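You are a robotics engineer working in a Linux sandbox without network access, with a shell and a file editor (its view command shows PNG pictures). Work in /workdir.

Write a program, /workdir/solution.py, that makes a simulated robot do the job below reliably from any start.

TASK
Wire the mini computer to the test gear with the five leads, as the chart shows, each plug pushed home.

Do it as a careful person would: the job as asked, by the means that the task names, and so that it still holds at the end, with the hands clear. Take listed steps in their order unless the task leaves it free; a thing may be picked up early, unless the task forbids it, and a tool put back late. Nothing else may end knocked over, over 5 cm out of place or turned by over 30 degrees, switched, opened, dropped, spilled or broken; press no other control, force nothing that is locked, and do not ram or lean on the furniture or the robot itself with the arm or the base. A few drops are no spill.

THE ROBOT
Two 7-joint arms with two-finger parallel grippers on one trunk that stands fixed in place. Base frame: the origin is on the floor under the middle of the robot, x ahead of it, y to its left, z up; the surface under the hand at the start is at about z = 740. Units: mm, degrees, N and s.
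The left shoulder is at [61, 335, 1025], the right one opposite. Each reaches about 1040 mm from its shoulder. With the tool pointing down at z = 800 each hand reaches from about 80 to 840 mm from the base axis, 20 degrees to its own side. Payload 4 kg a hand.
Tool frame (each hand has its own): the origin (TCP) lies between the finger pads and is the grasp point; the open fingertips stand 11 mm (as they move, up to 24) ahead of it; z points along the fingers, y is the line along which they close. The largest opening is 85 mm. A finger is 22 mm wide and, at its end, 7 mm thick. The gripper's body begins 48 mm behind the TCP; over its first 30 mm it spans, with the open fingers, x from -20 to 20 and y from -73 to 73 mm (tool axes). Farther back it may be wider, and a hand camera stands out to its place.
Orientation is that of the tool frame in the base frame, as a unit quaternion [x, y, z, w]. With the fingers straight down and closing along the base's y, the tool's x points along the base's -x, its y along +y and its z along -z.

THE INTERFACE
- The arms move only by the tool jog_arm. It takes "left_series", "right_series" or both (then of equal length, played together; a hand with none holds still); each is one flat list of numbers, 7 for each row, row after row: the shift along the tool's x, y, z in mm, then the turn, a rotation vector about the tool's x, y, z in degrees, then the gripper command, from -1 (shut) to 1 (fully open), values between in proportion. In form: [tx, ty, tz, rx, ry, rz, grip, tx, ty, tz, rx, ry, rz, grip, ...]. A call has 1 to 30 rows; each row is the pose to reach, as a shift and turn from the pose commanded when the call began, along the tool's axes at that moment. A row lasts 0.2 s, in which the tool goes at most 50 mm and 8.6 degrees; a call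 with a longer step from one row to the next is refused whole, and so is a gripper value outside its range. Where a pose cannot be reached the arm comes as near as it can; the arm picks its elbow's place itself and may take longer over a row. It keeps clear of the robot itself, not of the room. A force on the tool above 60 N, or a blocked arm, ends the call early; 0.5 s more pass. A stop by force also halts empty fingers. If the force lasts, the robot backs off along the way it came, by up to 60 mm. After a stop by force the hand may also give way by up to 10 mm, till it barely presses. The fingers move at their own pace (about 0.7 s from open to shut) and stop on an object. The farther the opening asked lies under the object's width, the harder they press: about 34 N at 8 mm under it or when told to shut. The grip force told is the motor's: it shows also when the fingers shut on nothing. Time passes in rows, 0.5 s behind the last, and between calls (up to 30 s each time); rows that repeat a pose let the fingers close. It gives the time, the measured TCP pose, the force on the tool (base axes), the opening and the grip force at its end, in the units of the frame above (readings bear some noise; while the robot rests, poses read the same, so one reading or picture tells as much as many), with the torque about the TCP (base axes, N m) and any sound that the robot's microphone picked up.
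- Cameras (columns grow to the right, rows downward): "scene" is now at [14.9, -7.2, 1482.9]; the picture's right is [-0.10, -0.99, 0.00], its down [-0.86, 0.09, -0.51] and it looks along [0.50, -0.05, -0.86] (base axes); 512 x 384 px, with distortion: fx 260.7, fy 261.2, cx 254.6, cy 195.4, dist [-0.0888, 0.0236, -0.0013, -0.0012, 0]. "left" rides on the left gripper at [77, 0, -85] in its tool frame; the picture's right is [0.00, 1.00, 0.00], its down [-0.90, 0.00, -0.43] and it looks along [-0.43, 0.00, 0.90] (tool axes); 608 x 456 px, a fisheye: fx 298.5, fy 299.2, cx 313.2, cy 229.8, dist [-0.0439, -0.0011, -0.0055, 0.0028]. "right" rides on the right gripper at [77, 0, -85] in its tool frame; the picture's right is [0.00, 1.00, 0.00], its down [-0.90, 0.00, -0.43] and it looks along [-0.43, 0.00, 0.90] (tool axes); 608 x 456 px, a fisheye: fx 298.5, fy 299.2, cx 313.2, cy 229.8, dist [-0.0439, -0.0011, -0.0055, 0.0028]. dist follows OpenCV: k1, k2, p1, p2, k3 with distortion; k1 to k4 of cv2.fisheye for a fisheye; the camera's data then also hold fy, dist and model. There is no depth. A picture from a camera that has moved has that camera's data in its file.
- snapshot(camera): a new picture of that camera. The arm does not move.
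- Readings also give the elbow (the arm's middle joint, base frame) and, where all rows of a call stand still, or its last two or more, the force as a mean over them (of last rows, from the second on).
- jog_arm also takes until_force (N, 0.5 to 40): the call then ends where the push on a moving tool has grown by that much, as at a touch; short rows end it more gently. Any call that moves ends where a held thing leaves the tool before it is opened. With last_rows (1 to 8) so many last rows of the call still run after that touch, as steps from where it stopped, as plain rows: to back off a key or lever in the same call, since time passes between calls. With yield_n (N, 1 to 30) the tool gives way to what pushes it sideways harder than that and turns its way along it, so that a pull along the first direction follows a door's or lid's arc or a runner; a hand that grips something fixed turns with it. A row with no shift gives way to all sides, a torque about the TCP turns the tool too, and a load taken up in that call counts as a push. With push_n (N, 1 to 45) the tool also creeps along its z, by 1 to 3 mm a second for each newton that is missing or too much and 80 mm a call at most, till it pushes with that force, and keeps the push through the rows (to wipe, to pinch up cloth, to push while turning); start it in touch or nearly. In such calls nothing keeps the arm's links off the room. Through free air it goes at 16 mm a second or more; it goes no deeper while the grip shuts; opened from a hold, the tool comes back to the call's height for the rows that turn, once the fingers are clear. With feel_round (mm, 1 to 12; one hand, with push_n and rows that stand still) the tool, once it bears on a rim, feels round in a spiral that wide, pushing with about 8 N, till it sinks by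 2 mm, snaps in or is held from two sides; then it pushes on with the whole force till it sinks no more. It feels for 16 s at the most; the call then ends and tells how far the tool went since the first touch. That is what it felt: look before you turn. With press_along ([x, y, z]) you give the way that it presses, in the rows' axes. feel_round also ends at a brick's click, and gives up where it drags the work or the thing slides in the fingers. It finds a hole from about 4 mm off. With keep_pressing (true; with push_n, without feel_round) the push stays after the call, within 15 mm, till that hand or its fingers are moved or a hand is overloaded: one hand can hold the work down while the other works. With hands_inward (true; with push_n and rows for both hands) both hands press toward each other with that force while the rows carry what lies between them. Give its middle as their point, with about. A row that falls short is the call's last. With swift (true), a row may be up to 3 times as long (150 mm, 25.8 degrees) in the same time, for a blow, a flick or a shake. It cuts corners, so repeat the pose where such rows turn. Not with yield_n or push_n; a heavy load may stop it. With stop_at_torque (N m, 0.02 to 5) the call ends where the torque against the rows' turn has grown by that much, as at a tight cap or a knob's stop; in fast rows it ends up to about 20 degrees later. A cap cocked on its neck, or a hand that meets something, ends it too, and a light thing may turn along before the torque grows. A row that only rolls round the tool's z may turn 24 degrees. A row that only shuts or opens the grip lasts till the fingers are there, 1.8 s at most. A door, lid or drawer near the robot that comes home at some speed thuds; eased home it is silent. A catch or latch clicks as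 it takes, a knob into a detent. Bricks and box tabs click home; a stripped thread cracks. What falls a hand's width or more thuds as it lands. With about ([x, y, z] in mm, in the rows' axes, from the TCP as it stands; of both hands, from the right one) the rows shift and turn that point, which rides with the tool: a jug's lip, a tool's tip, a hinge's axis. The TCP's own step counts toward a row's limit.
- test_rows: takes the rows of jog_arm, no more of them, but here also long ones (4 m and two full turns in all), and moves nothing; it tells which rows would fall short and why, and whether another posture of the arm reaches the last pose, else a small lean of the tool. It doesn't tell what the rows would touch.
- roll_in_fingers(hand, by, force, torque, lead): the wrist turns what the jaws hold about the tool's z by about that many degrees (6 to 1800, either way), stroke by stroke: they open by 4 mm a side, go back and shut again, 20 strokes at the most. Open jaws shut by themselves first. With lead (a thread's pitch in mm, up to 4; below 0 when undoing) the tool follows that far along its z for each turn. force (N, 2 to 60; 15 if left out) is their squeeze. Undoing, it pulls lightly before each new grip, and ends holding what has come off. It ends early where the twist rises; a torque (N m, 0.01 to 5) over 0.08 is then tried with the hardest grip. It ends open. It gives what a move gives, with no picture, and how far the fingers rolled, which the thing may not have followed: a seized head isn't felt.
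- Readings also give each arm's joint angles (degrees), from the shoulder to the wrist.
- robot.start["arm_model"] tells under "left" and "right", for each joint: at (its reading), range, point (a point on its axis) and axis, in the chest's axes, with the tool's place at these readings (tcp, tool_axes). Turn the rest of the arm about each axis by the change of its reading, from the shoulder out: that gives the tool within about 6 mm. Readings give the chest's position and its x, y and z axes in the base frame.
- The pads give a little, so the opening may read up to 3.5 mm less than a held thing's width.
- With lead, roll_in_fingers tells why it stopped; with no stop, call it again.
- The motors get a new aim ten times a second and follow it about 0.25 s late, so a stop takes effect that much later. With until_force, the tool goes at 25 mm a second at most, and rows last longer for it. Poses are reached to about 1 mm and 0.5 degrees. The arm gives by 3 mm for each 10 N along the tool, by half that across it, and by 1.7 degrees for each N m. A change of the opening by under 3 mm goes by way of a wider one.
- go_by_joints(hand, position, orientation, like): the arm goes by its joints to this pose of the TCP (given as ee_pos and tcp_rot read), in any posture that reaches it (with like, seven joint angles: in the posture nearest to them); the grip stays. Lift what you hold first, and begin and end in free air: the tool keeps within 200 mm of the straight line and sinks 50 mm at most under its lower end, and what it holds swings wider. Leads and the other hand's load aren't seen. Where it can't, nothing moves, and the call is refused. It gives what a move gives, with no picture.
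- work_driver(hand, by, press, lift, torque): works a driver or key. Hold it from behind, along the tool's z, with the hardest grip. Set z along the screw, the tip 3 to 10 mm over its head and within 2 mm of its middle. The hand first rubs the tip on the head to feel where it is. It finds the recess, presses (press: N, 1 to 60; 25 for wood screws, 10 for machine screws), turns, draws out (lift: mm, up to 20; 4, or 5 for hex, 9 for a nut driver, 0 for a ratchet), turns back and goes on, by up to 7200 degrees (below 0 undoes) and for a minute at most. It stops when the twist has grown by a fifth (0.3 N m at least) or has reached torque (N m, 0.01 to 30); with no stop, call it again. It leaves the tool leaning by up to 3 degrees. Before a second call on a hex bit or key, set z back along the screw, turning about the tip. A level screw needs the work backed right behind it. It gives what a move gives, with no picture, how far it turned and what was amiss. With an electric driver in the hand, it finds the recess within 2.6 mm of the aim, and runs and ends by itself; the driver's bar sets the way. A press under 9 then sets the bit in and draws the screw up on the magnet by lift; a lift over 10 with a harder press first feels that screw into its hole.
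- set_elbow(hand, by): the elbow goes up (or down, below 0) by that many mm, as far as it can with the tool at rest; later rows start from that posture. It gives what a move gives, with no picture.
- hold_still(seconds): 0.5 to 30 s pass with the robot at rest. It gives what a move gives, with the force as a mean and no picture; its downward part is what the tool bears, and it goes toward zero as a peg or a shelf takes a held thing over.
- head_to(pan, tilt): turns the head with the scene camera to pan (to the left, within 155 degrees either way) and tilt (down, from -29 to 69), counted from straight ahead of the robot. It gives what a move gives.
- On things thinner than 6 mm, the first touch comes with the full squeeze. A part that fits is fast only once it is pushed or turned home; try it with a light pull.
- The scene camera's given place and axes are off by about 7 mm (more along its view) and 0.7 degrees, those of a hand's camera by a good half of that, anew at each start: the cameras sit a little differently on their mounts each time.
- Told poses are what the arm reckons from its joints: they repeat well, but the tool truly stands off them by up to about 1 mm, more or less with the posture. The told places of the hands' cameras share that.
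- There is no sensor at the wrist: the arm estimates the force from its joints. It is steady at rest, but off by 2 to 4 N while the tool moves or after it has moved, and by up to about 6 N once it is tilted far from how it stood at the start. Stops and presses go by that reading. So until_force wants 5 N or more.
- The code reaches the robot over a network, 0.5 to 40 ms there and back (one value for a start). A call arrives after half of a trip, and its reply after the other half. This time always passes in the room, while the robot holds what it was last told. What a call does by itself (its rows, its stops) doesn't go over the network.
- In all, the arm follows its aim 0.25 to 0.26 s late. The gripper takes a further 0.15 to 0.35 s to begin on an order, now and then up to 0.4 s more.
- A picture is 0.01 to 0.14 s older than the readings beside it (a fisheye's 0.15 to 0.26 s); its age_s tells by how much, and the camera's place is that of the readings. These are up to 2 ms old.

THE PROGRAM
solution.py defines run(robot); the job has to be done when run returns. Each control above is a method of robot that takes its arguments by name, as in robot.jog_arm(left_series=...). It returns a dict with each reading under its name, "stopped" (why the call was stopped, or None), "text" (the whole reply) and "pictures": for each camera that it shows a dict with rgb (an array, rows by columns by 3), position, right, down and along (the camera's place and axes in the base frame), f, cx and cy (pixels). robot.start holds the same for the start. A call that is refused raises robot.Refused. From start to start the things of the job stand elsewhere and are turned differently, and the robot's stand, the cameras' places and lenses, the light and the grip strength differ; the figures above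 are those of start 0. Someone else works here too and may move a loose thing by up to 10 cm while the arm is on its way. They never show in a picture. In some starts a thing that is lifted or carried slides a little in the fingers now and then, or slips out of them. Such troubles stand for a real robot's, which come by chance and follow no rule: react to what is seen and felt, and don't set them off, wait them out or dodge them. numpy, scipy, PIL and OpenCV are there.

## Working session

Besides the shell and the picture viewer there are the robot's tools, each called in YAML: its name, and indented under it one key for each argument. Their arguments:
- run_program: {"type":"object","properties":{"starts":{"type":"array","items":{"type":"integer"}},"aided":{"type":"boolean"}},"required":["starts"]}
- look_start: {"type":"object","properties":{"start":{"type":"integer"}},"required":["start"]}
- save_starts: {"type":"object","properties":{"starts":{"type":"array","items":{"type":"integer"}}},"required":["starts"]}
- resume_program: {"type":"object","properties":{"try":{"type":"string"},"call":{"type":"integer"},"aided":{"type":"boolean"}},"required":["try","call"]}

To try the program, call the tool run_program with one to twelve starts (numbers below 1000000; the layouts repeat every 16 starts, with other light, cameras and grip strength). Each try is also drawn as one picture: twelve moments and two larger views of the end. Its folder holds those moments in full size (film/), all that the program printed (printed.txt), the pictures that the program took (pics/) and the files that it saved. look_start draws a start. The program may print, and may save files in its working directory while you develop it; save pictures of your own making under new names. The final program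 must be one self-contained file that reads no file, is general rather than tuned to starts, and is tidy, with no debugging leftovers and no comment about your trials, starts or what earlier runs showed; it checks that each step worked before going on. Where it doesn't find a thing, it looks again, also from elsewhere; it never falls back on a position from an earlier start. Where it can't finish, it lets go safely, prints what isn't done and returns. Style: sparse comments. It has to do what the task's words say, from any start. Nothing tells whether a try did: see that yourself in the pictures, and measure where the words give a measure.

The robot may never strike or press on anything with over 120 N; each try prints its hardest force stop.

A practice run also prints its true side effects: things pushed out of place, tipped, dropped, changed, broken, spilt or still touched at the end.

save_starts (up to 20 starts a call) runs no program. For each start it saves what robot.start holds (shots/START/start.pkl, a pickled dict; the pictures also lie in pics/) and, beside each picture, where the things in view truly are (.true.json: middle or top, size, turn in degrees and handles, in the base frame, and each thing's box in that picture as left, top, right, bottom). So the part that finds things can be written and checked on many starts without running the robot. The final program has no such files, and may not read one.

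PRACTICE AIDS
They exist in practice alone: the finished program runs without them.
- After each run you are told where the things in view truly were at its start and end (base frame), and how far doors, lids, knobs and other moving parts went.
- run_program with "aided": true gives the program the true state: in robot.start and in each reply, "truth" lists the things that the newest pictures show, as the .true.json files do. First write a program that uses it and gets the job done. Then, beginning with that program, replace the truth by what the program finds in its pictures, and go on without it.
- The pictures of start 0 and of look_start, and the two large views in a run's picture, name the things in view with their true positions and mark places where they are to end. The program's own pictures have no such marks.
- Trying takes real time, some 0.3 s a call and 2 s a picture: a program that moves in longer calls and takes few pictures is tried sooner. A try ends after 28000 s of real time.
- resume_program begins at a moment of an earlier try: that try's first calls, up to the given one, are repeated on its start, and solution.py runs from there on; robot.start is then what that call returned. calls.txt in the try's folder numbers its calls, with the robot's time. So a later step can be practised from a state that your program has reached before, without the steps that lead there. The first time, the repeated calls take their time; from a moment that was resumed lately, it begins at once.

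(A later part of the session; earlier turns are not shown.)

run_program:
  starts: [608,609,610,611,612,613,614,616,618,619,622,623]
  aided: false

```text
start 608: the program ran to its end; ended at 813 s after 557 calls; force stops 0; side effects: none; picture: runs/042_start608/film.png
truly, at the start (base frame, mm): black power lead middle [391.0, 178.0, 742.0]; black power plug middle [381.0, 303.0, 745.0], turned 1.0 degrees; black power plug middle [425.0, 304.0, 745.0], turned 1.0 degrees; purple video lead middle [223.0, 74.0, 742.0]; purple video plug middle [261.0, 197.0, 745.0], turned -27.0 degrees; purple video plug middle [300.0, 177.0, 745.0], turned -27.0 degrees; yellow network lead middle [376.0, -27.0, 742.0]; yellow network plug middle [425.0, 96.0, 746.0], turned -38.0 degrees; yellow network plug middle [459.0, 69.0, 746.0], turned -38.0 degrees; blue data lead middle [265.0, -195.0, 742.0]; blue data plug middle [251.0, -68.0, 744.0], turned -4.0 degrees; blue data plug middle [295.0, -70.0, 744.0], turned -4.0 degrees; green sound lead middle [394.0, -329.0, 742.0]; green sound plug middle [425.0, -202.0, 745.0], turned -23.0 degrees; green sound plug middle [466.0, -220.0, 745.0], turned -23.0 degrees; wiring chart middle [690.0, -105.0, 873.0], turned -90.0 degrees
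truly, at the end (base frame, mm): black power lead middle [378.0, 209.0, 757.0]; black power plug middle [469.0, 293.0, 778.0], turned -90.0 degrees; black power plug middle [469.0, 56.0, 778.0], turned -90.0 degrees; purple video lead middle [348.0, 96.0, 760.0]; purple video plug middle [468.0, 175.0, 778.0], turned -90.0 degrees; purple video plug middle [468.0, 18.0, 778.0], turned -90.0 degrees; yellow network lead middle [351.0, -103.0, 759.0]; yellow network plug middle [473.0, -20.0, 778.0], turned -90.0 degrees; yellow network plug middle [473.0, -169.0, 778.0], turned -90.0 degrees; blue data lead middle [359.0, -176.0, 760.0]; blue data plug middle [469.0, -58.0, 778.0], turned -90.0 degrees; blue data plug middle [469.0, -295.0, 778.0], turned -90.0 degrees; green sound lead middle [372.0, -244.0, 759.0]; green sound plug middle [473.0, -96.0, 778.0], turned -90.0 degrees; green sound plug middle [473.0, -392.0, 778.0], turned -90.0 degrees; brown mailer left inner wall middle [445.0, -638.0, 741.0], turned to 0.0 degrees (shut 90.0, open 0.0)
truly, parts that move: brown mailer left inner wall turns from 90 (shut) to 0 (open) degrees: 0 at the start, 0 to 0 on the way, 0 at the end
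All ten plugs are home.

start 609: the program ran to its end; ended at 839 s after 524 calls; force stops 0; side effects: none; picture: runs/042_start609/film.png
truly, at the start (base frame, mm): black power lead middle [371.0, 395.0, 744.0]; black power plug middle [348.0, 524.0, 745.0], turned -17.0 degrees; black power plug middle [390.0, 511.0, 745.0], turned -17.0 degrees; purple video lead middle [302.0, 177.0, 742.0]; purple video plug middle [318.0, 305.0, 745.0], turned -17.0 degrees; purple video plug middle [360.0, 292.0, 745.0], turned -17.0 degrees; yellow network lead middle [433.0, 104.0, 742.0]; yellow network plug middle [473.0, 228.0, 746.0], turned -28.0 degrees; yellow network plug middle [512.0, 207.0, 746.0], turned -28.0 degrees; blue data lead middle [283.0, -54.0, 742.0]; blue data plug middle [305.0, 72.0, 744.0], turned -20.0 degrees; blue data plug middle [347.0, 57.0, 744.0], turned -20.0 degrees; green sound lead middle [445.0, -250.0, 742.0]; green sound plug middle [447.0, -119.0, 745.0], turned -11.0 degrees; green sound plug middle [490.0, -127.0, 745.0], turned -11.0 degrees; wiring chart middle [740.0, 45.0, 873.0], turned -90.0 degrees
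truly, at the end (base frame, mm): black power lead middle [460.0, 313.0, 765.0]; black power plug middle [519.0, 443.0, 778.0], turned -90.0 degrees; black power plug middle [519.0, 206.0, 778.0], turned -90.0 degrees; purple video lead middle [401.0, 236.0, 757.0]; purple video plug middle [518.0, 325.0, 778.0], turned -90.0 degrees; purple video plug middle [518.0, 168.0, 778.0], turned -90.0 degrees; yellow network lead middle [400.0, 54.0, 759.0]; yellow network plug middle [523.0, 130.0, 778.0], turned -90.0 degrees; yellow network plug middle [523.0, -19.0, 778.0], turned -90.0 degrees; blue data lead middle [412.0, -40.0, 759.0]; blue data plug middle [519.0, 92.0, 778.0], turned -90.0 degrees; blue data plug middle [519.0, -145.0, 778.0], turned -90.0 degrees; green sound lead middle [446.0, -94.0, 759.0]; green sound plug middle [522.0, -242.0, 778.0], turned -91.0 degrees; green sound plug middle [522.0, 54.0, 778.0], turned -89.0 degrees; brown mailer left inner wall middle [495.0, -488.0, 741.0], turned to 0.0 degrees (shut 90.0, open 0.0)
truly, parts that move: brown mailer left inner wall turns from 90 (shut) to 0 (open) degrees: 0 at the start, 0 to 0 on the way, 0 at the end
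All ten plugs are home.

start 610: the program ran to its end; ended at 845 s after 569 calls; force stops 0; side effects: none; picture: runs/042_start610/film.png
truly, at the start (base frame, mm): black power lead middle [414.0, 176.0, 742.0]; black power plug middle [349.0, 287.0, 745.0], turned 21.0 degrees; black power plug middle [390.0, 302.0, 745.0], turned 20.0 degrees; purple video lead middle [237.0, 100.0, 742.0]; purple video plug middle [250.0, 228.0, 745.0], turned -16.0 degrees; purple video plug middle [293.0, 216.0, 745.0], turned -16.0 degrees; yellow network lead middle [443.0, -75.0, 742.0]; yellow network plug middle [400.0, 55.0, 746.0], turned 9.0 degrees; yellow network plug middle [446.0, 48.0, 746.0], turned 14.0 degrees; blue data lead middle [352.0, -193.0, 743.0]; blue data plug middle [261.0, -103.0, 744.0], turned 37.0 degrees; blue data plug middle [296.0, -77.0, 744.0], turned 31.0 degrees; green sound lead middle [428.0, -266.0, 744.0]; green sound plug middle [410.0, -139.0, 745.0], turned -2.0 degrees; green sound plug middle [438.0, -135.0, 746.0], turned 6.0 degrees; wiring chart middle [686.0, -59.0, 873.0], turned -90.0 degrees
truly, at the end (base frame, mm): black power lead middle [392.0, 196.0, 768.0]; black power plug middle [469.0, 343.0, 778.0], turned 90.0 degrees; black power plug middle [469.0, 106.0, 778.0], turned -90.0 degrees; purple video lead middle [348.0, 147.0, 760.0]; purple video plug middle [468.0, 225.0, 778.0], turned -90.0 degrees; purple video plug middle [468.0, 68.0, 778.0], turned -90.0 degrees; yellow network lead middle [363.0, -9.0, 755.0]; yellow network plug middle [473.0, 30.0, 778.0], turned -90.0 degrees; yellow network plug middle [473.0, -119.0, 778.0], turned -90.0 degrees; blue data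 lead middle [370.0, -135.0, 762.0]; blue data plug middle [469.0, -8.0, 779.0], turned -90.0 degrees; blue data plug middle [469.0, -245.0, 778.0], turned -90.0 degrees; green sound lead middle [403.0, -194.0, 760.0]; green sound plug middle [473.0, -342.0, 778.0], turned -90.0 degrees; green sound plug middle [473.0, -46.0, 778.0], turned -90.0 degrees; brown mailer left inner wall middle [445.0, -588.0, 741.0], turned to 0.0 degrees (shut 90.0, open 0.0)
truly, parts that move: brown mailer left inner wall turns from 90 (shut) to 0 (open) degrees: 0 at the start, 0 to 0 on the way, 0 at the end; brown mailer left front ear turns from 90 (shut) to 0 (open) degrees: -0 at the start, -0 to -0 on the way, -0 at the end
All ten plugs are home.

start 611: the program ran to its end; ended at 720 s after 487 calls; force stops 0; side effects: none; picture: runs/042_start611/film.png
truly, at the start (base frame, mm): black power lead middle [451.0, 282.0, 742.0]; black power plug middle [403.0, 394.0, 745.0], turned 27.0 degrees; black power plug middle [442.0, 414.0, 745.0], turned 27.0 degrees; purple video lead middle [309.0, 133.0, 742.0]; purple video plug middle [250.0, 247.0, 745.0], turned 18.0 degrees; purple video plug middle [291.0, 261.0, 745.0], turned 18.0 degrees; yellow network lead middle [448.0, -82.0, 742.0]; yellow network plug middle [396.0, 30.0, 746.0], turned 29.0 degrees; yellow network plug middle [434.0, 51.0, 746.0], turned 29.0 degrees; blue data lead middle [270.0, -202.0, 742.0]; blue data plug middle [272.0, -74.0, 744.0], turned -11.0 degrees; blue data plug middle [315.0, -82.0, 744.0], turned -11.0 degrees; green sound lead middle [324.0, -271.0, 742.0]; green sound plug middle [370.0, -149.0, 745.0], turned -30.0 degrees; green sound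 plug middle [408.0, -171.0, 745.0], turned -30.0 degrees; wiring chart middle [692.0, -73.0, 873.0], turned -89.0 degrees
truly, at the end (base frame, mm): black power lead middle [359.0, 230.0, 760.0]; black power plug middle [469.0, 343.0, 778.0], turned -90.0 degrees; black power plug middle [469.0, 106.0, 778.0], turned -90.0 degrees; purple video lead middle [348.0, 146.0, 758.0]; purple video plug middle [468.0, 225.0, 778.0], turned -90.0 degrees; purple video plug middle [468.0, 68.0, 778.0], turned -90.0 degrees; yellow network lead middle [379.0, -3.0, 766.0]; yellow network plug middle [473.0, 30.0, 778.0], turned -90.0 degrees; yellow network plug middle [473.0, -119.0, 778.0], turned -90.0 degrees; blue data lead middle [359.0, -127.0, 761.0]; blue data plug middle [469.0, -8.0, 778.0], turned -90.0 degrees; blue data plug middle [469.0, -245.0, 779.0], turned -90.0 degrees; green sound lead middle [372.0, -195.0, 759.0]; green sound plug middle [472.0, -46.0, 778.0], turned -89.0 degrees; green sound plug middle [473.0, -342.0, 778.0], turned -90.0 degrees; brown mailer left inner wall middle [445.0, -588.0, 741.0], turned to 0.0 degrees (shut 90.0, open 0.0)
truly, parts that move: brown mailer left inner wall turns from 90 (shut) to 0 (open) degrees: 0 at the start, 0 to 0 on the way, 0 at the end
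All ten plugs are home.

start 612: the program ran to its end; ended at 1347 s after 879 calls; force stops 0; side effects: none; picture: runs/042_start612/film.png
truly, at the start (base frame, mm): black power lead middle [443.0, 109.0, 744.0]; black power plug middle [423.0, 220.0, 745.0], turned 24.0 degrees; black power plug middle [463.0, 238.0, 745.0], turned 24.0 degrees; purple video lead middle [330.0, -13.0, 742.0]; purple video plug middle [249.0, 86.0, 745.0], turned 29.0 degrees; purple video plug middle [288.0, 108.0, 745.0], turned 29.0 degrees; yellow network lead middle [459.0, -123.0, 751.0]; yellow network plug middle [403.0, -20.0, 746.0], turned 36.0 degrees; yellow network plug middle [439.0, 7.0, 746.0], turned 38.0 degrees; blue data lead middle [366.0, -284.0, 742.0]; blue data plug middle [278.0, -191.0, 744.0], turned 34.0 degrees; blue data plug middle [314.0, -167.0, 744.0], turned 34.0 degrees; green sound lead middle [452.0, -221.0, 746.0]; green sound plug middle [431.0, -110.0, 745.0], turned 27.0 degrees; green sound plug middle [449.0, -88.0, 747.0], turned 25.0 degrees; wiring chart middle [690.0, -105.0, 873.0], turned -90.0 degrees
truly, at the end (base frame, mm): black power lead middle [380.0, 195.0, 766.0]; black power plug middle [469.0, 293.0, 778.0], turned -90.0 degrees; black power plug middle [469.0, 56.0, 778.0], turned -89.0 degrees; purple video lead middle [348.0, 96.0, 757.0]; purple video plug middle [468.0, 175.0, 777.0], turned -90.0 degrees; purple video plug middle [468.0, 18.0, 778.0], turned -90.0 degrees; yellow network lead middle [361.0, -100.0, 765.0]; yellow network plug middle [473.0, -20.0, 778.0], turned -90.0 degrees; yellow network plug middle [473.0, -169.0, 778.0], turned -90.0 degrees; blue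 data lead middle [367.0, -161.0, 766.0]; blue data plug middle [469.0, -58.0, 778.0], turned -90.0 degrees; blue data plug middle [469.0, -295.0, 778.0], turned -90.0 degrees; green sound lead middle [372.0, -235.0, 762.0]; green sound plug middle [472.0, -96.0, 778.0], turned -90.0 degrees; green sound plug middle [473.0, -392.0, 778.0], turned -90.0 degrees; brown mailer left inner wall middle [445.0, -638.0, 741.0], turned to 0.0 degrees (shut 90.0, open 0.0)
truly, parts that move: brown mailer left inner wall turns from 90 (shut) to 0 (open) degrees: 0 at the start, 0 to 0 on the way, 0 at the end
All ten plugs are home.

start 613: the program ran to its end; ended at 1178 s after 658 calls; force stops 0; side effects: none; picture: runs/042_start613/film.png
truly, at the start (base frame, mm): black power lead middle [423.0, 168.0, 742.0]; black power plug middle [353.0, 276.0, 745.0], turned 23.0 degrees; black power plug middle [393.0, 293.0, 745.0], turned 23.0 degrees; purple video lead middle [273.0, 144.0, 742.0]; purple video plug middle [238.0, 268.0, 745.0], turned 6.0 degrees; purple video plug middle [282.0, 272.0, 745.0], turned 6.0 degrees; yellow network lead middle [326.0, -110.0, 743.0]; yellow network plug middle [340.0, 18.0, 746.0], turned -17.0 degrees; yellow network plug middle [382.0, 9.0, 746.0], turned -18.0 degrees; blue data lead middle [295.0, -174.0, 743.0]; blue data plug middle [240.0, -56.0, 744.0], turned 15.0 degrees; blue data plug middle [273.0, -52.0, 745.0], turned 22.0 degrees; green sound lead middle [389.0, -265.0, 744.0]; green sound plug middle [425.0, -140.0, 745.0], turned 165.0 degrees; green sound plug middle [463.0, -165.0, 745.0], turned 139.0 degrees; wiring chart middle [690.0, -73.0, 873.0], turned -90.0 degrees
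truly, at the end (base frame, mm): black power lead middle [423.0, 70.0, 768.0]; black power plug middle [428.0, 197.0, 750.0], turned -129.0 degrees; black power plug middle [469.0, 106.0, 778.0], turned -90.0 degrees; purple video lead middle [350.0, 141.0, 759.0]; purple video plug middle [468.0, 225.0, 778.0], turned -90.0 degrees; purple video plug middle [468.0, 68.0, 777.0], turned -90.0 degrees; yellow network lead middle [368.0, -72.0, 771.0]; yellow network plug middle [473.0, 30.0, 778.0], turned -90.0 degrees; yellow network plug middle [473.0, -119.0, 778.0], turned -90.0 degrees; blue data lead middle [381.0, -68.0, 767.0]; blue data plug middle [469.0, -8.0, 778.0], turned -90.0 degrees; blue data plug middle [406.0, -8.0, 759.0], turned -104.0 degrees; green sound lead middle [380.0, -187.0, 770.0]; green sound plug middle [472.0, -46.0, 778.0], turned 89.0 degrees; green sound plug middle [473.0, -342.0, 778.0], turned 90.0 degrees; brown mailer left inner wall middle [445.0, -588.0, 741.0], turned to 0.0 degrees (shut 90.0, open 0.0)
truly, parts that move: brown mailer left inner wall turns from 90 (shut) to 0 (open) degrees: 0 at the start, 0 to 0 on the way, 0 at the end
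Not done, no plug in: bench supply MINI, backup drive USB

start 614: the program ran to its end; ended at 1451 s after 904 calls; force stops 0; side effects: none; picture: runs/042_start614/film.png
truly, at the start (base frame, mm): black power lead middle [466.0, 203.0, 742.0]; black power plug middle [456.0, 331.0, 745.0], turned -5.0 degrees; black power plug middle [500.0, 327.0, 745.0], turned -5.0 degrees; purple video lead middle [352.0, 198.0, 742.0]; purple video plug middle [325.0, 324.0, 745.0], turned 2.0 degrees; purple video plug middle [369.0, 325.0, 745.0], turned 2.0 degrees; yellow network lead middle [464.0, -57.0, 759.0]; yellow network plug middle [445.0, 35.0, 746.0], turned 29.0 degrees; yellow network plug middle [483.0, 56.0, 746.0], turned 29.0 degrees; blue data lead middle [379.0, -197.0, 743.0]; blue data plug middle [375.0, -68.0, 744.0], turned -8.0 degrees; blue data plug middle [419.0, -76.0, 745.0], turned -7.0 degrees; green sound lead middle [496.0, -349.0, 742.0]; green sound plug middle [478.0, -220.0, 745.0], turned -2.0 degrees; green sound plug middle [522.0, -221.0, 745.0], turned -2.0 degrees; wiring chart middle [739.0, 53.0, 873.0], turned -91.0 degrees
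truly, at the end (base frame, mm): black power lead middle [408.0, 221.0, 759.0]; black power plug middle [519.0, 343.0, 778.0], turned -91.0 degrees; black power plug middle [519.0, 106.0, 778.0], turned -90.0 degrees; purple video lead middle [398.0, 145.0, 757.0]; purple video plug middle [518.0, 225.0, 778.0], turned -90.0 degrees; purple video plug middle [518.0, 68.0, 778.0], turned -90.0 degrees; yellow network lead middle [436.0, -47.0, 776.0]; yellow network plug middle [523.0, 30.0, 778.0], turned -90.0 degrees; yellow network plug middle [523.0, -119.0, 778.0], turned -90.0 degrees; blue data lead middle [415.0, -124.0, 771.0]; blue data plug middle [519.0, -8.0, 778.0], turned -90.0 degrees; blue data plug middle [519.0, -245.0, 778.0], turned 90.0 degrees; green sound lead middle [422.0, -194.0, 758.0]; green sound plug middle [522.0, -46.0, 778.0], turned -90.0 degrees; green sound plug middle [523.0, -342.0, 778.0], turned -90.0 degrees; brown mailer left inner wall middle [495.0, -588.0, 741.0], turned to 0.0 degrees (shut 90.0, open 0.0)
truly, parts that move: brown mailer left inner wall turns from 90 (shut) to 0 (open) degrees: 0 at the start, 0 to 0 on the way, 0 at the end
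All ten plugs are home.

start 616: the program ran to its end; ended at 843 s after 569 calls; force stops 0; side effects: none; picture: runs/042_start616/film.png
truly, at the start (base frame, mm): black power lead middle [475.0, 241.0, 742.0]; black power plug middle [457.0, 368.0, 745.0], turned -2.0 degrees; black power plug middle [501.0, 367.0, 745.0], turned -2.0 degrees; purple video lead middle [325.0, -33.0, 742.0]; purple video plug middle [355.0, 92.0, 745.0], turned -22.0 degrees; purple video plug middle [396.0, 75.0, 745.0], turned -22.0 degrees; yellow network lead middle [424.0, -130.0, 743.0]; yellow network plug middle [454.0, -52.0, 747.0], turned 14.0 degrees; yellow network plug middle [496.0, -41.0, 746.0], turned 14.0 degrees; blue data lead middle [304.0, -240.0, 742.0]; blue data plug middle [328.0, -114.0, 744.0], turned -21.0 degrees; blue data plug middle [369.0, -130.0, 744.0], turned -21.0 degrees; green sound lead middle [477.0, -335.0, 742.0]; green sound plug middle [397.0, -236.0, 745.0], turned 35.0 degrees; green sound plug middle [433.0, -210.0, 745.0], turned 35.0 degrees; wiring chart middle [735.0, -123.0, 873.0], turned -90.0 degrees
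truly, at the end (base frame, mm): black power lead middle [413.0, 191.0, 759.0]; black power plug middle [519.0, 293.0, 778.0], turned -90.0 degrees; black power plug middle [519.0, 56.0, 778.0], turned -90.0 degrees; purple video lead middle [398.0, 97.0, 760.0]; purple video plug middle [518.0, 175.0, 778.0], turned -90.0 degrees; purple video plug middle [518.0, 18.0, 778.0], turned -90.0 degrees; yellow network lead middle [425.0, -58.0, 754.0]; yellow network plug middle [523.0, -20.0, 778.0], turned -90.0 degrees; yellow network plug middle [523.0, -169.0, 778.0], turned -90.0 degrees; blue data lead middle [409.0, -177.0, 760.0]; blue data plug middle [519.0, -58.0, 779.0], turned -90.0 degrees; blue data plug middle [519.0, -295.0, 778.0], turned -90.0 degrees; green sound lead middle [424.0, -241.0, 760.0]; green sound plug middle [522.0, -96.0, 778.0], turned -90.0 degrees; green sound plug middle [522.0, -392.0, 778.0], turned -90.0 degrees; brown mailer left inner wall middle [495.0, -638.0, 741.0], turned to 0.0 degrees (shut 90.0, open 0.0)
truly, parts that move: brown mailer left inner wall turns from 90 (shut) to 0 (open) degrees: 0 at the start, 0 to 0 on the way, 0 at the end
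All ten plugs are home.

start 618: the program ran to its end; ended at 1249 s after 759 calls; force stops 1, the hardest at 60 N; side effects: none; picture: runs/042_start618/film.png
truly, at the start (base frame, mm): black power lead middle [375.0, 255.0, 742.0]; black power plug middle [432.0, 370.0, 745.0], turned -36.0 degrees; black power plug middle [467.0, 345.0, 745.0], turned -36.0 degrees; purple video lead middle [331.0, 31.0, 742.0]; purple video plug middle [255.0, 133.0, 745.0], turned 27.0 degrees; purple video plug middle [294.0, 153.0, 745.0], turned 27.0 degrees; yellow network lead middle [441.0, -27.0, 750.0]; yellow network plug middle [430.0, 86.0, 746.0], turned 11.0 degrees; yellow network plug middle [473.0, 95.0, 746.0], turned 11.0 degrees; blue data lead middle [263.0, -252.0, 742.0]; blue data plug middle [296.0, -128.0, 744.0], turned -25.0 degrees; blue data plug middle [336.0, -146.0, 744.0], turned -25.0 degrees; green sound lead middle [449.0, -229.0, 742.0]; green sound plug middle [424.0, -100.0, 745.0], turned 1.0 degrees; green sound plug middle [468.0, -99.0, 745.0], turned 2.0 degrees; wiring chart middle [690.0, -55.0, 873.0], turned -90.0 degrees
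truly, at the end (base frame, mm): black power lead middle [369.0, 201.0, 759.0]; black power plug middle [469.0, 343.0, 778.0], turned -91.0 degrees; black power plug middle [469.0, 106.0, 778.0], turned -90.0 degrees; purple video lead middle [386.0, 111.0, 772.0]; purple video plug middle [468.0, 225.0, 778.0], turned -90.0 degrees; purple video plug middle [468.0, 68.0, 779.0], turned -90.0 degrees; yellow network lead middle [370.0, -1.0, 759.0]; yellow network plug middle [473.0, 30.0, 778.0], turned -90.0 degrees; yellow network plug middle [473.0, -119.0, 778.0], turned -90.0 degrees; blue data lead middle [358.0, -123.0, 761.0]; blue data plug middle [469.0, -8.0, 778.0], turned -90.0 degrees; blue data plug middle [469.0, -245.0, 778.0], turned -90.0 degrees; green sound lead middle [385.0, -196.0, 767.0]; green sound plug middle [472.0, -46.0, 778.0], turned -90.0 degrees; green sound plug middle [473.0, -342.0, 778.0], turned -90.0 degrees; brown mailer left inner wall middle [445.0, -588.0, 741.0], turned to 0.0 degrees (shut 90.0, open 0.0)
truly, parts that move: brown mailer left inner wall turns from 90 (shut) to 0 (open) degrees: 0 at the start, 0 to 0 on the way, 0 at the end; brown mailer left front ear turns from 90 (shut) to 0 (open) degrees: -0 at the start, -0 to -0 on the way, -0 at the end
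All ten plugs are home.

start 619: the program ran to its end; ended at 719 s after 490 calls; force stops 0; side effects: none; picture: runs/042_start619/film.png
truly, at the start (base frame, mm): black power lead middle [558.0, 228.0, 742.0]; black power plug middle [524.0, 346.0, 745.0], turned 18.0 degrees; black power plug middle [566.0, 359.0, 745.0], turned 18.0 degrees; purple video lead middle [310.0, 126.0, 741.0]; purple video plug middle [348.0, 248.0, 745.0], turned -27.0 degrees; purple video plug middle [387.0, 228.0, 745.0], turned -27.0 degrees; yellow network lead middle [517.0, -124.0, 742.0]; yellow network plug middle [433.0, -25.0, 746.0], turned 31.0 degrees; yellow network plug middle [470.0, -3.0, 746.0], turned 31.0 degrees; blue data lead middle [339.0, -250.0, 742.0]; blue data plug middle [375.0, -127.0, 744.0], turned -26.0 degrees; blue data plug middle [414.0, -146.0, 744.0], turned -26.0 degrees; green sound lead middle [516.0, -358.0, 742.0]; green sound plug middle [438.0, -256.0, 745.0], turned 32.0 degrees; green sound plug middle [475.0, -232.0, 745.0], turned 32.0 degrees; wiring chart middle [788.0, -129.0, 873.0], turned -90.0 degrees
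truly, at the end (base frame, mm): black power lead middle [460.0, 175.0, 765.0]; black power plug middle [569.0, 293.0, 778.0], turned -90.0 degrees; black power plug middle [569.0, 56.0, 778.0], turned -90.0 degrees; purple video lead middle [448.0, 97.0, 760.0]; purple video plug middle [568.0, 175.0, 778.0], turned -90.0 degrees; purple video plug middle [568.0, 18.0, 779.0], turned -90.0 degrees; yellow network lead middle [456.0, -74.0, 755.0]; yellow network plug middle [573.0, -20.0, 778.0], turned -90.0 degrees; yellow network plug middle [573.0, -169.0, 778.0], turned -90.0 degrees; blue data lead middle [459.0, -177.0, 760.0]; blue data plug middle [569.0, -58.0, 778.0], turned -90.0 degrees; blue data plug middle [569.0, -295.0, 778.0], turned -90.0 degrees; green sound lead middle [474.0, -241.0, 761.0]; green sound plug middle [573.0, -96.0, 778.0], turned -89.0 degrees; green sound plug middle [573.0, -392.0, 778.0], turned -90.0 degrees; brown mailer left inner wall middle [545.0, -638.0, 741.0], turned to 0.0 degrees (shut 90.0, open 0.0)
truly, parts that move: brown mailer left inner wall turns from 90 (shut) to 0 (open) degrees: 0 at the start, 0 to 0 on the way, 0 at the end
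All ten plugs are home.

start 622: the program ran to its end; ended at 678 s after 457 calls; force stops 0; side effects: none; picture: runs/042_start622/film.png
truly, at the start (base frame, mm): black power lead middle [452.0, 283.0, 742.0]; black power plug middle [439.0, 411.0, 745.0], turned -25.0 degrees; black power plug middle [479.0, 392.0, 745.0], turned -25.0 degrees; purple video lead middle [385.0, 177.0, 742.0]; purple video plug middle [359.0, 302.0, 745.0], turned 2.0 degrees; purple video plug middle [403.0, 304.0, 745.0], turned 2.0 degrees; yellow network lead middle [535.0, 55.0, 742.0]; yellow network plug middle [482.0, 174.0, 746.0], turned 14.0 degrees; yellow network plug middle [524.0, 185.0, 746.0], turned 14.0 degrees; blue data lead middle [370.0, -144.0, 742.0]; blue data plug middle [368.0, -16.0, 744.0], turned -9.0 degrees; blue data plug middle [411.0, -23.0, 744.0], turned -9.0 degrees; green sound lead middle [515.0, -183.0, 742.0]; green sound plug middle [509.0, -52.0, 745.0], turned -7.0 degrees; green sound plug middle [553.0, -57.0, 745.0], turned -7.0 degrees; wiring chart middle [787.0, 17.0, 873.0], turned -92.0 degrees
truly, at the end (base frame, mm): black power lead middle [460.0, 311.0, 759.0]; black power plug middle [569.0, 443.0, 778.0], turned -90.0 degrees; black power plug middle [569.0, 206.0, 778.0], turned -90.0 degrees; purple video lead middle [451.0, 232.0, 758.0]; purple video plug middle [568.0, 325.0, 778.0], turned -90.0 degrees; purple video plug middle [568.0, 168.0, 778.0], turned -90.0 degrees; yellow network lead middle [530.0, 18.0, 758.0]; yellow network plug middle [573.0, 130.0, 778.0], turned -90.0 degrees; yellow network plug middle [573.0, -19.0, 778.0], turned -90.0 degrees; blue data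 lead middle [459.0, -27.0, 761.0]; blue data plug middle [569.0, 92.0, 779.0], turned -90.0 degrees; blue data plug middle [569.0, -145.0, 778.0], turned -90.0 degrees; green sound lead middle [471.0, -95.0, 758.0]; green sound plug middle [572.0, 54.0, 778.0], turned -90.0 degrees; green sound plug middle [572.0, -242.0, 778.0], turned -90.0 degrees; brown mailer left inner wall middle [545.0, -488.0, 741.0], turned to 0.0 degrees (shut 90.0, open 0.0)
truly, parts that move: brown mailer left front ear turns from 90 (shut) to 0 (open) degrees: -0 at the start, -0 to -0 on the way, -0 at the end; brown mailer left inner wall turns from 90 (shut) to 0 (open) degrees: 0 at the start, 0 to 0 on the way, 0 at the end
All ten plugs are home.

start 623: the program ran to its end; ended at 867 s after 551 calls; force stops 0; side effects: none; picture: runs/042_start623/film.png
truly, at the start (base frame, mm): black power lead middle [385.0, 151.0, 749.0]; black power plug middle [324.0, 236.0, 745.0], turned -15.0 degrees; black power plug middle [367.0, 222.0, 745.0], turned -17.0 degrees; purple video lead middle [273.0, 28.0, 754.0]; purple video plug middle [236.0, 146.0, 745.0], turned 2.0 degrees; purple video plug middle [280.0, 148.0, 745.0], turned 2.0 degrees; yellow network lead middle [334.0, -47.0, 742.0]; yellow network plug middle [335.0, 85.0, 746.0], turned -17.0 degrees; yellow network plug middle [377.0, 72.0, 747.0], turned -17.0 degrees; blue data lead middle [250.0, -194.0, 742.0]; blue data plug middle [252.0, -66.0, 744.0], turned -11.0 degrees; blue data plug middle [295.0, -74.0, 744.0], turned -11.0 degrees; green sound lead middle [408.0, -254.0, 742.0]; green sound plug middle [425.0, -124.0, 745.0], turned -17.0 degrees; green sound plug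 middle [467.0, -137.0, 745.0], turned -17.0 degrees; wiring chart middle [690.0, -105.0, 873.0], turned -90.0 degrees
truly, at the end (base frame, mm): black power lead middle [422.0, 160.0, 765.0]; black power plug middle [469.0, 56.0, 779.0], turned -91.0 degrees; black power plug middle [469.0, 293.0, 778.0], turned -91.0 degrees; purple video lead middle [350.0, 84.0, 767.0]; purple video plug middle [468.0, 175.0, 778.0], turned -90.0 degrees; purple video plug middle [468.0, 18.0, 778.0], turned -90.0 degrees; yellow network lead middle [389.0, -139.0, 758.0]; yellow network plug middle [473.0, -20.0, 778.0], turned -89.0 degrees; yellow network plug middle [473.0, -169.0, 778.0], turned -90.0 degrees; blue data lead middle [375.0, -194.0, 764.0]; blue data plug middle [469.0, -58.0, 778.0], turned -90.0 degrees; blue data plug middle [469.0, -295.0, 779.0], turned -90.0 degrees; green sound lead middle [378.0, -259.0, 756.0]; green sound plug middle [473.0, -96.0, 778.0], turned -90.0 degrees; green sound plug middle [473.0, -392.0, 778.0], turned -90.0 degrees; brown mailer left inner wall middle [445.0, -638.0, 741.0], turned to 0.0 degrees (shut 90.0, open 0.0)
truly, parts that move: brown mailer left inner wall turns from 90 (shut) to 0 (open) degrees: 0 at the start, 0 to 0 on the way, 0 at the end; brown mailer left front ear turns from 90 (shut) to 0 (open) degrees: -0 at the start, -0 to -0 on the way, -0 at the end
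All ten plugs are home.
```

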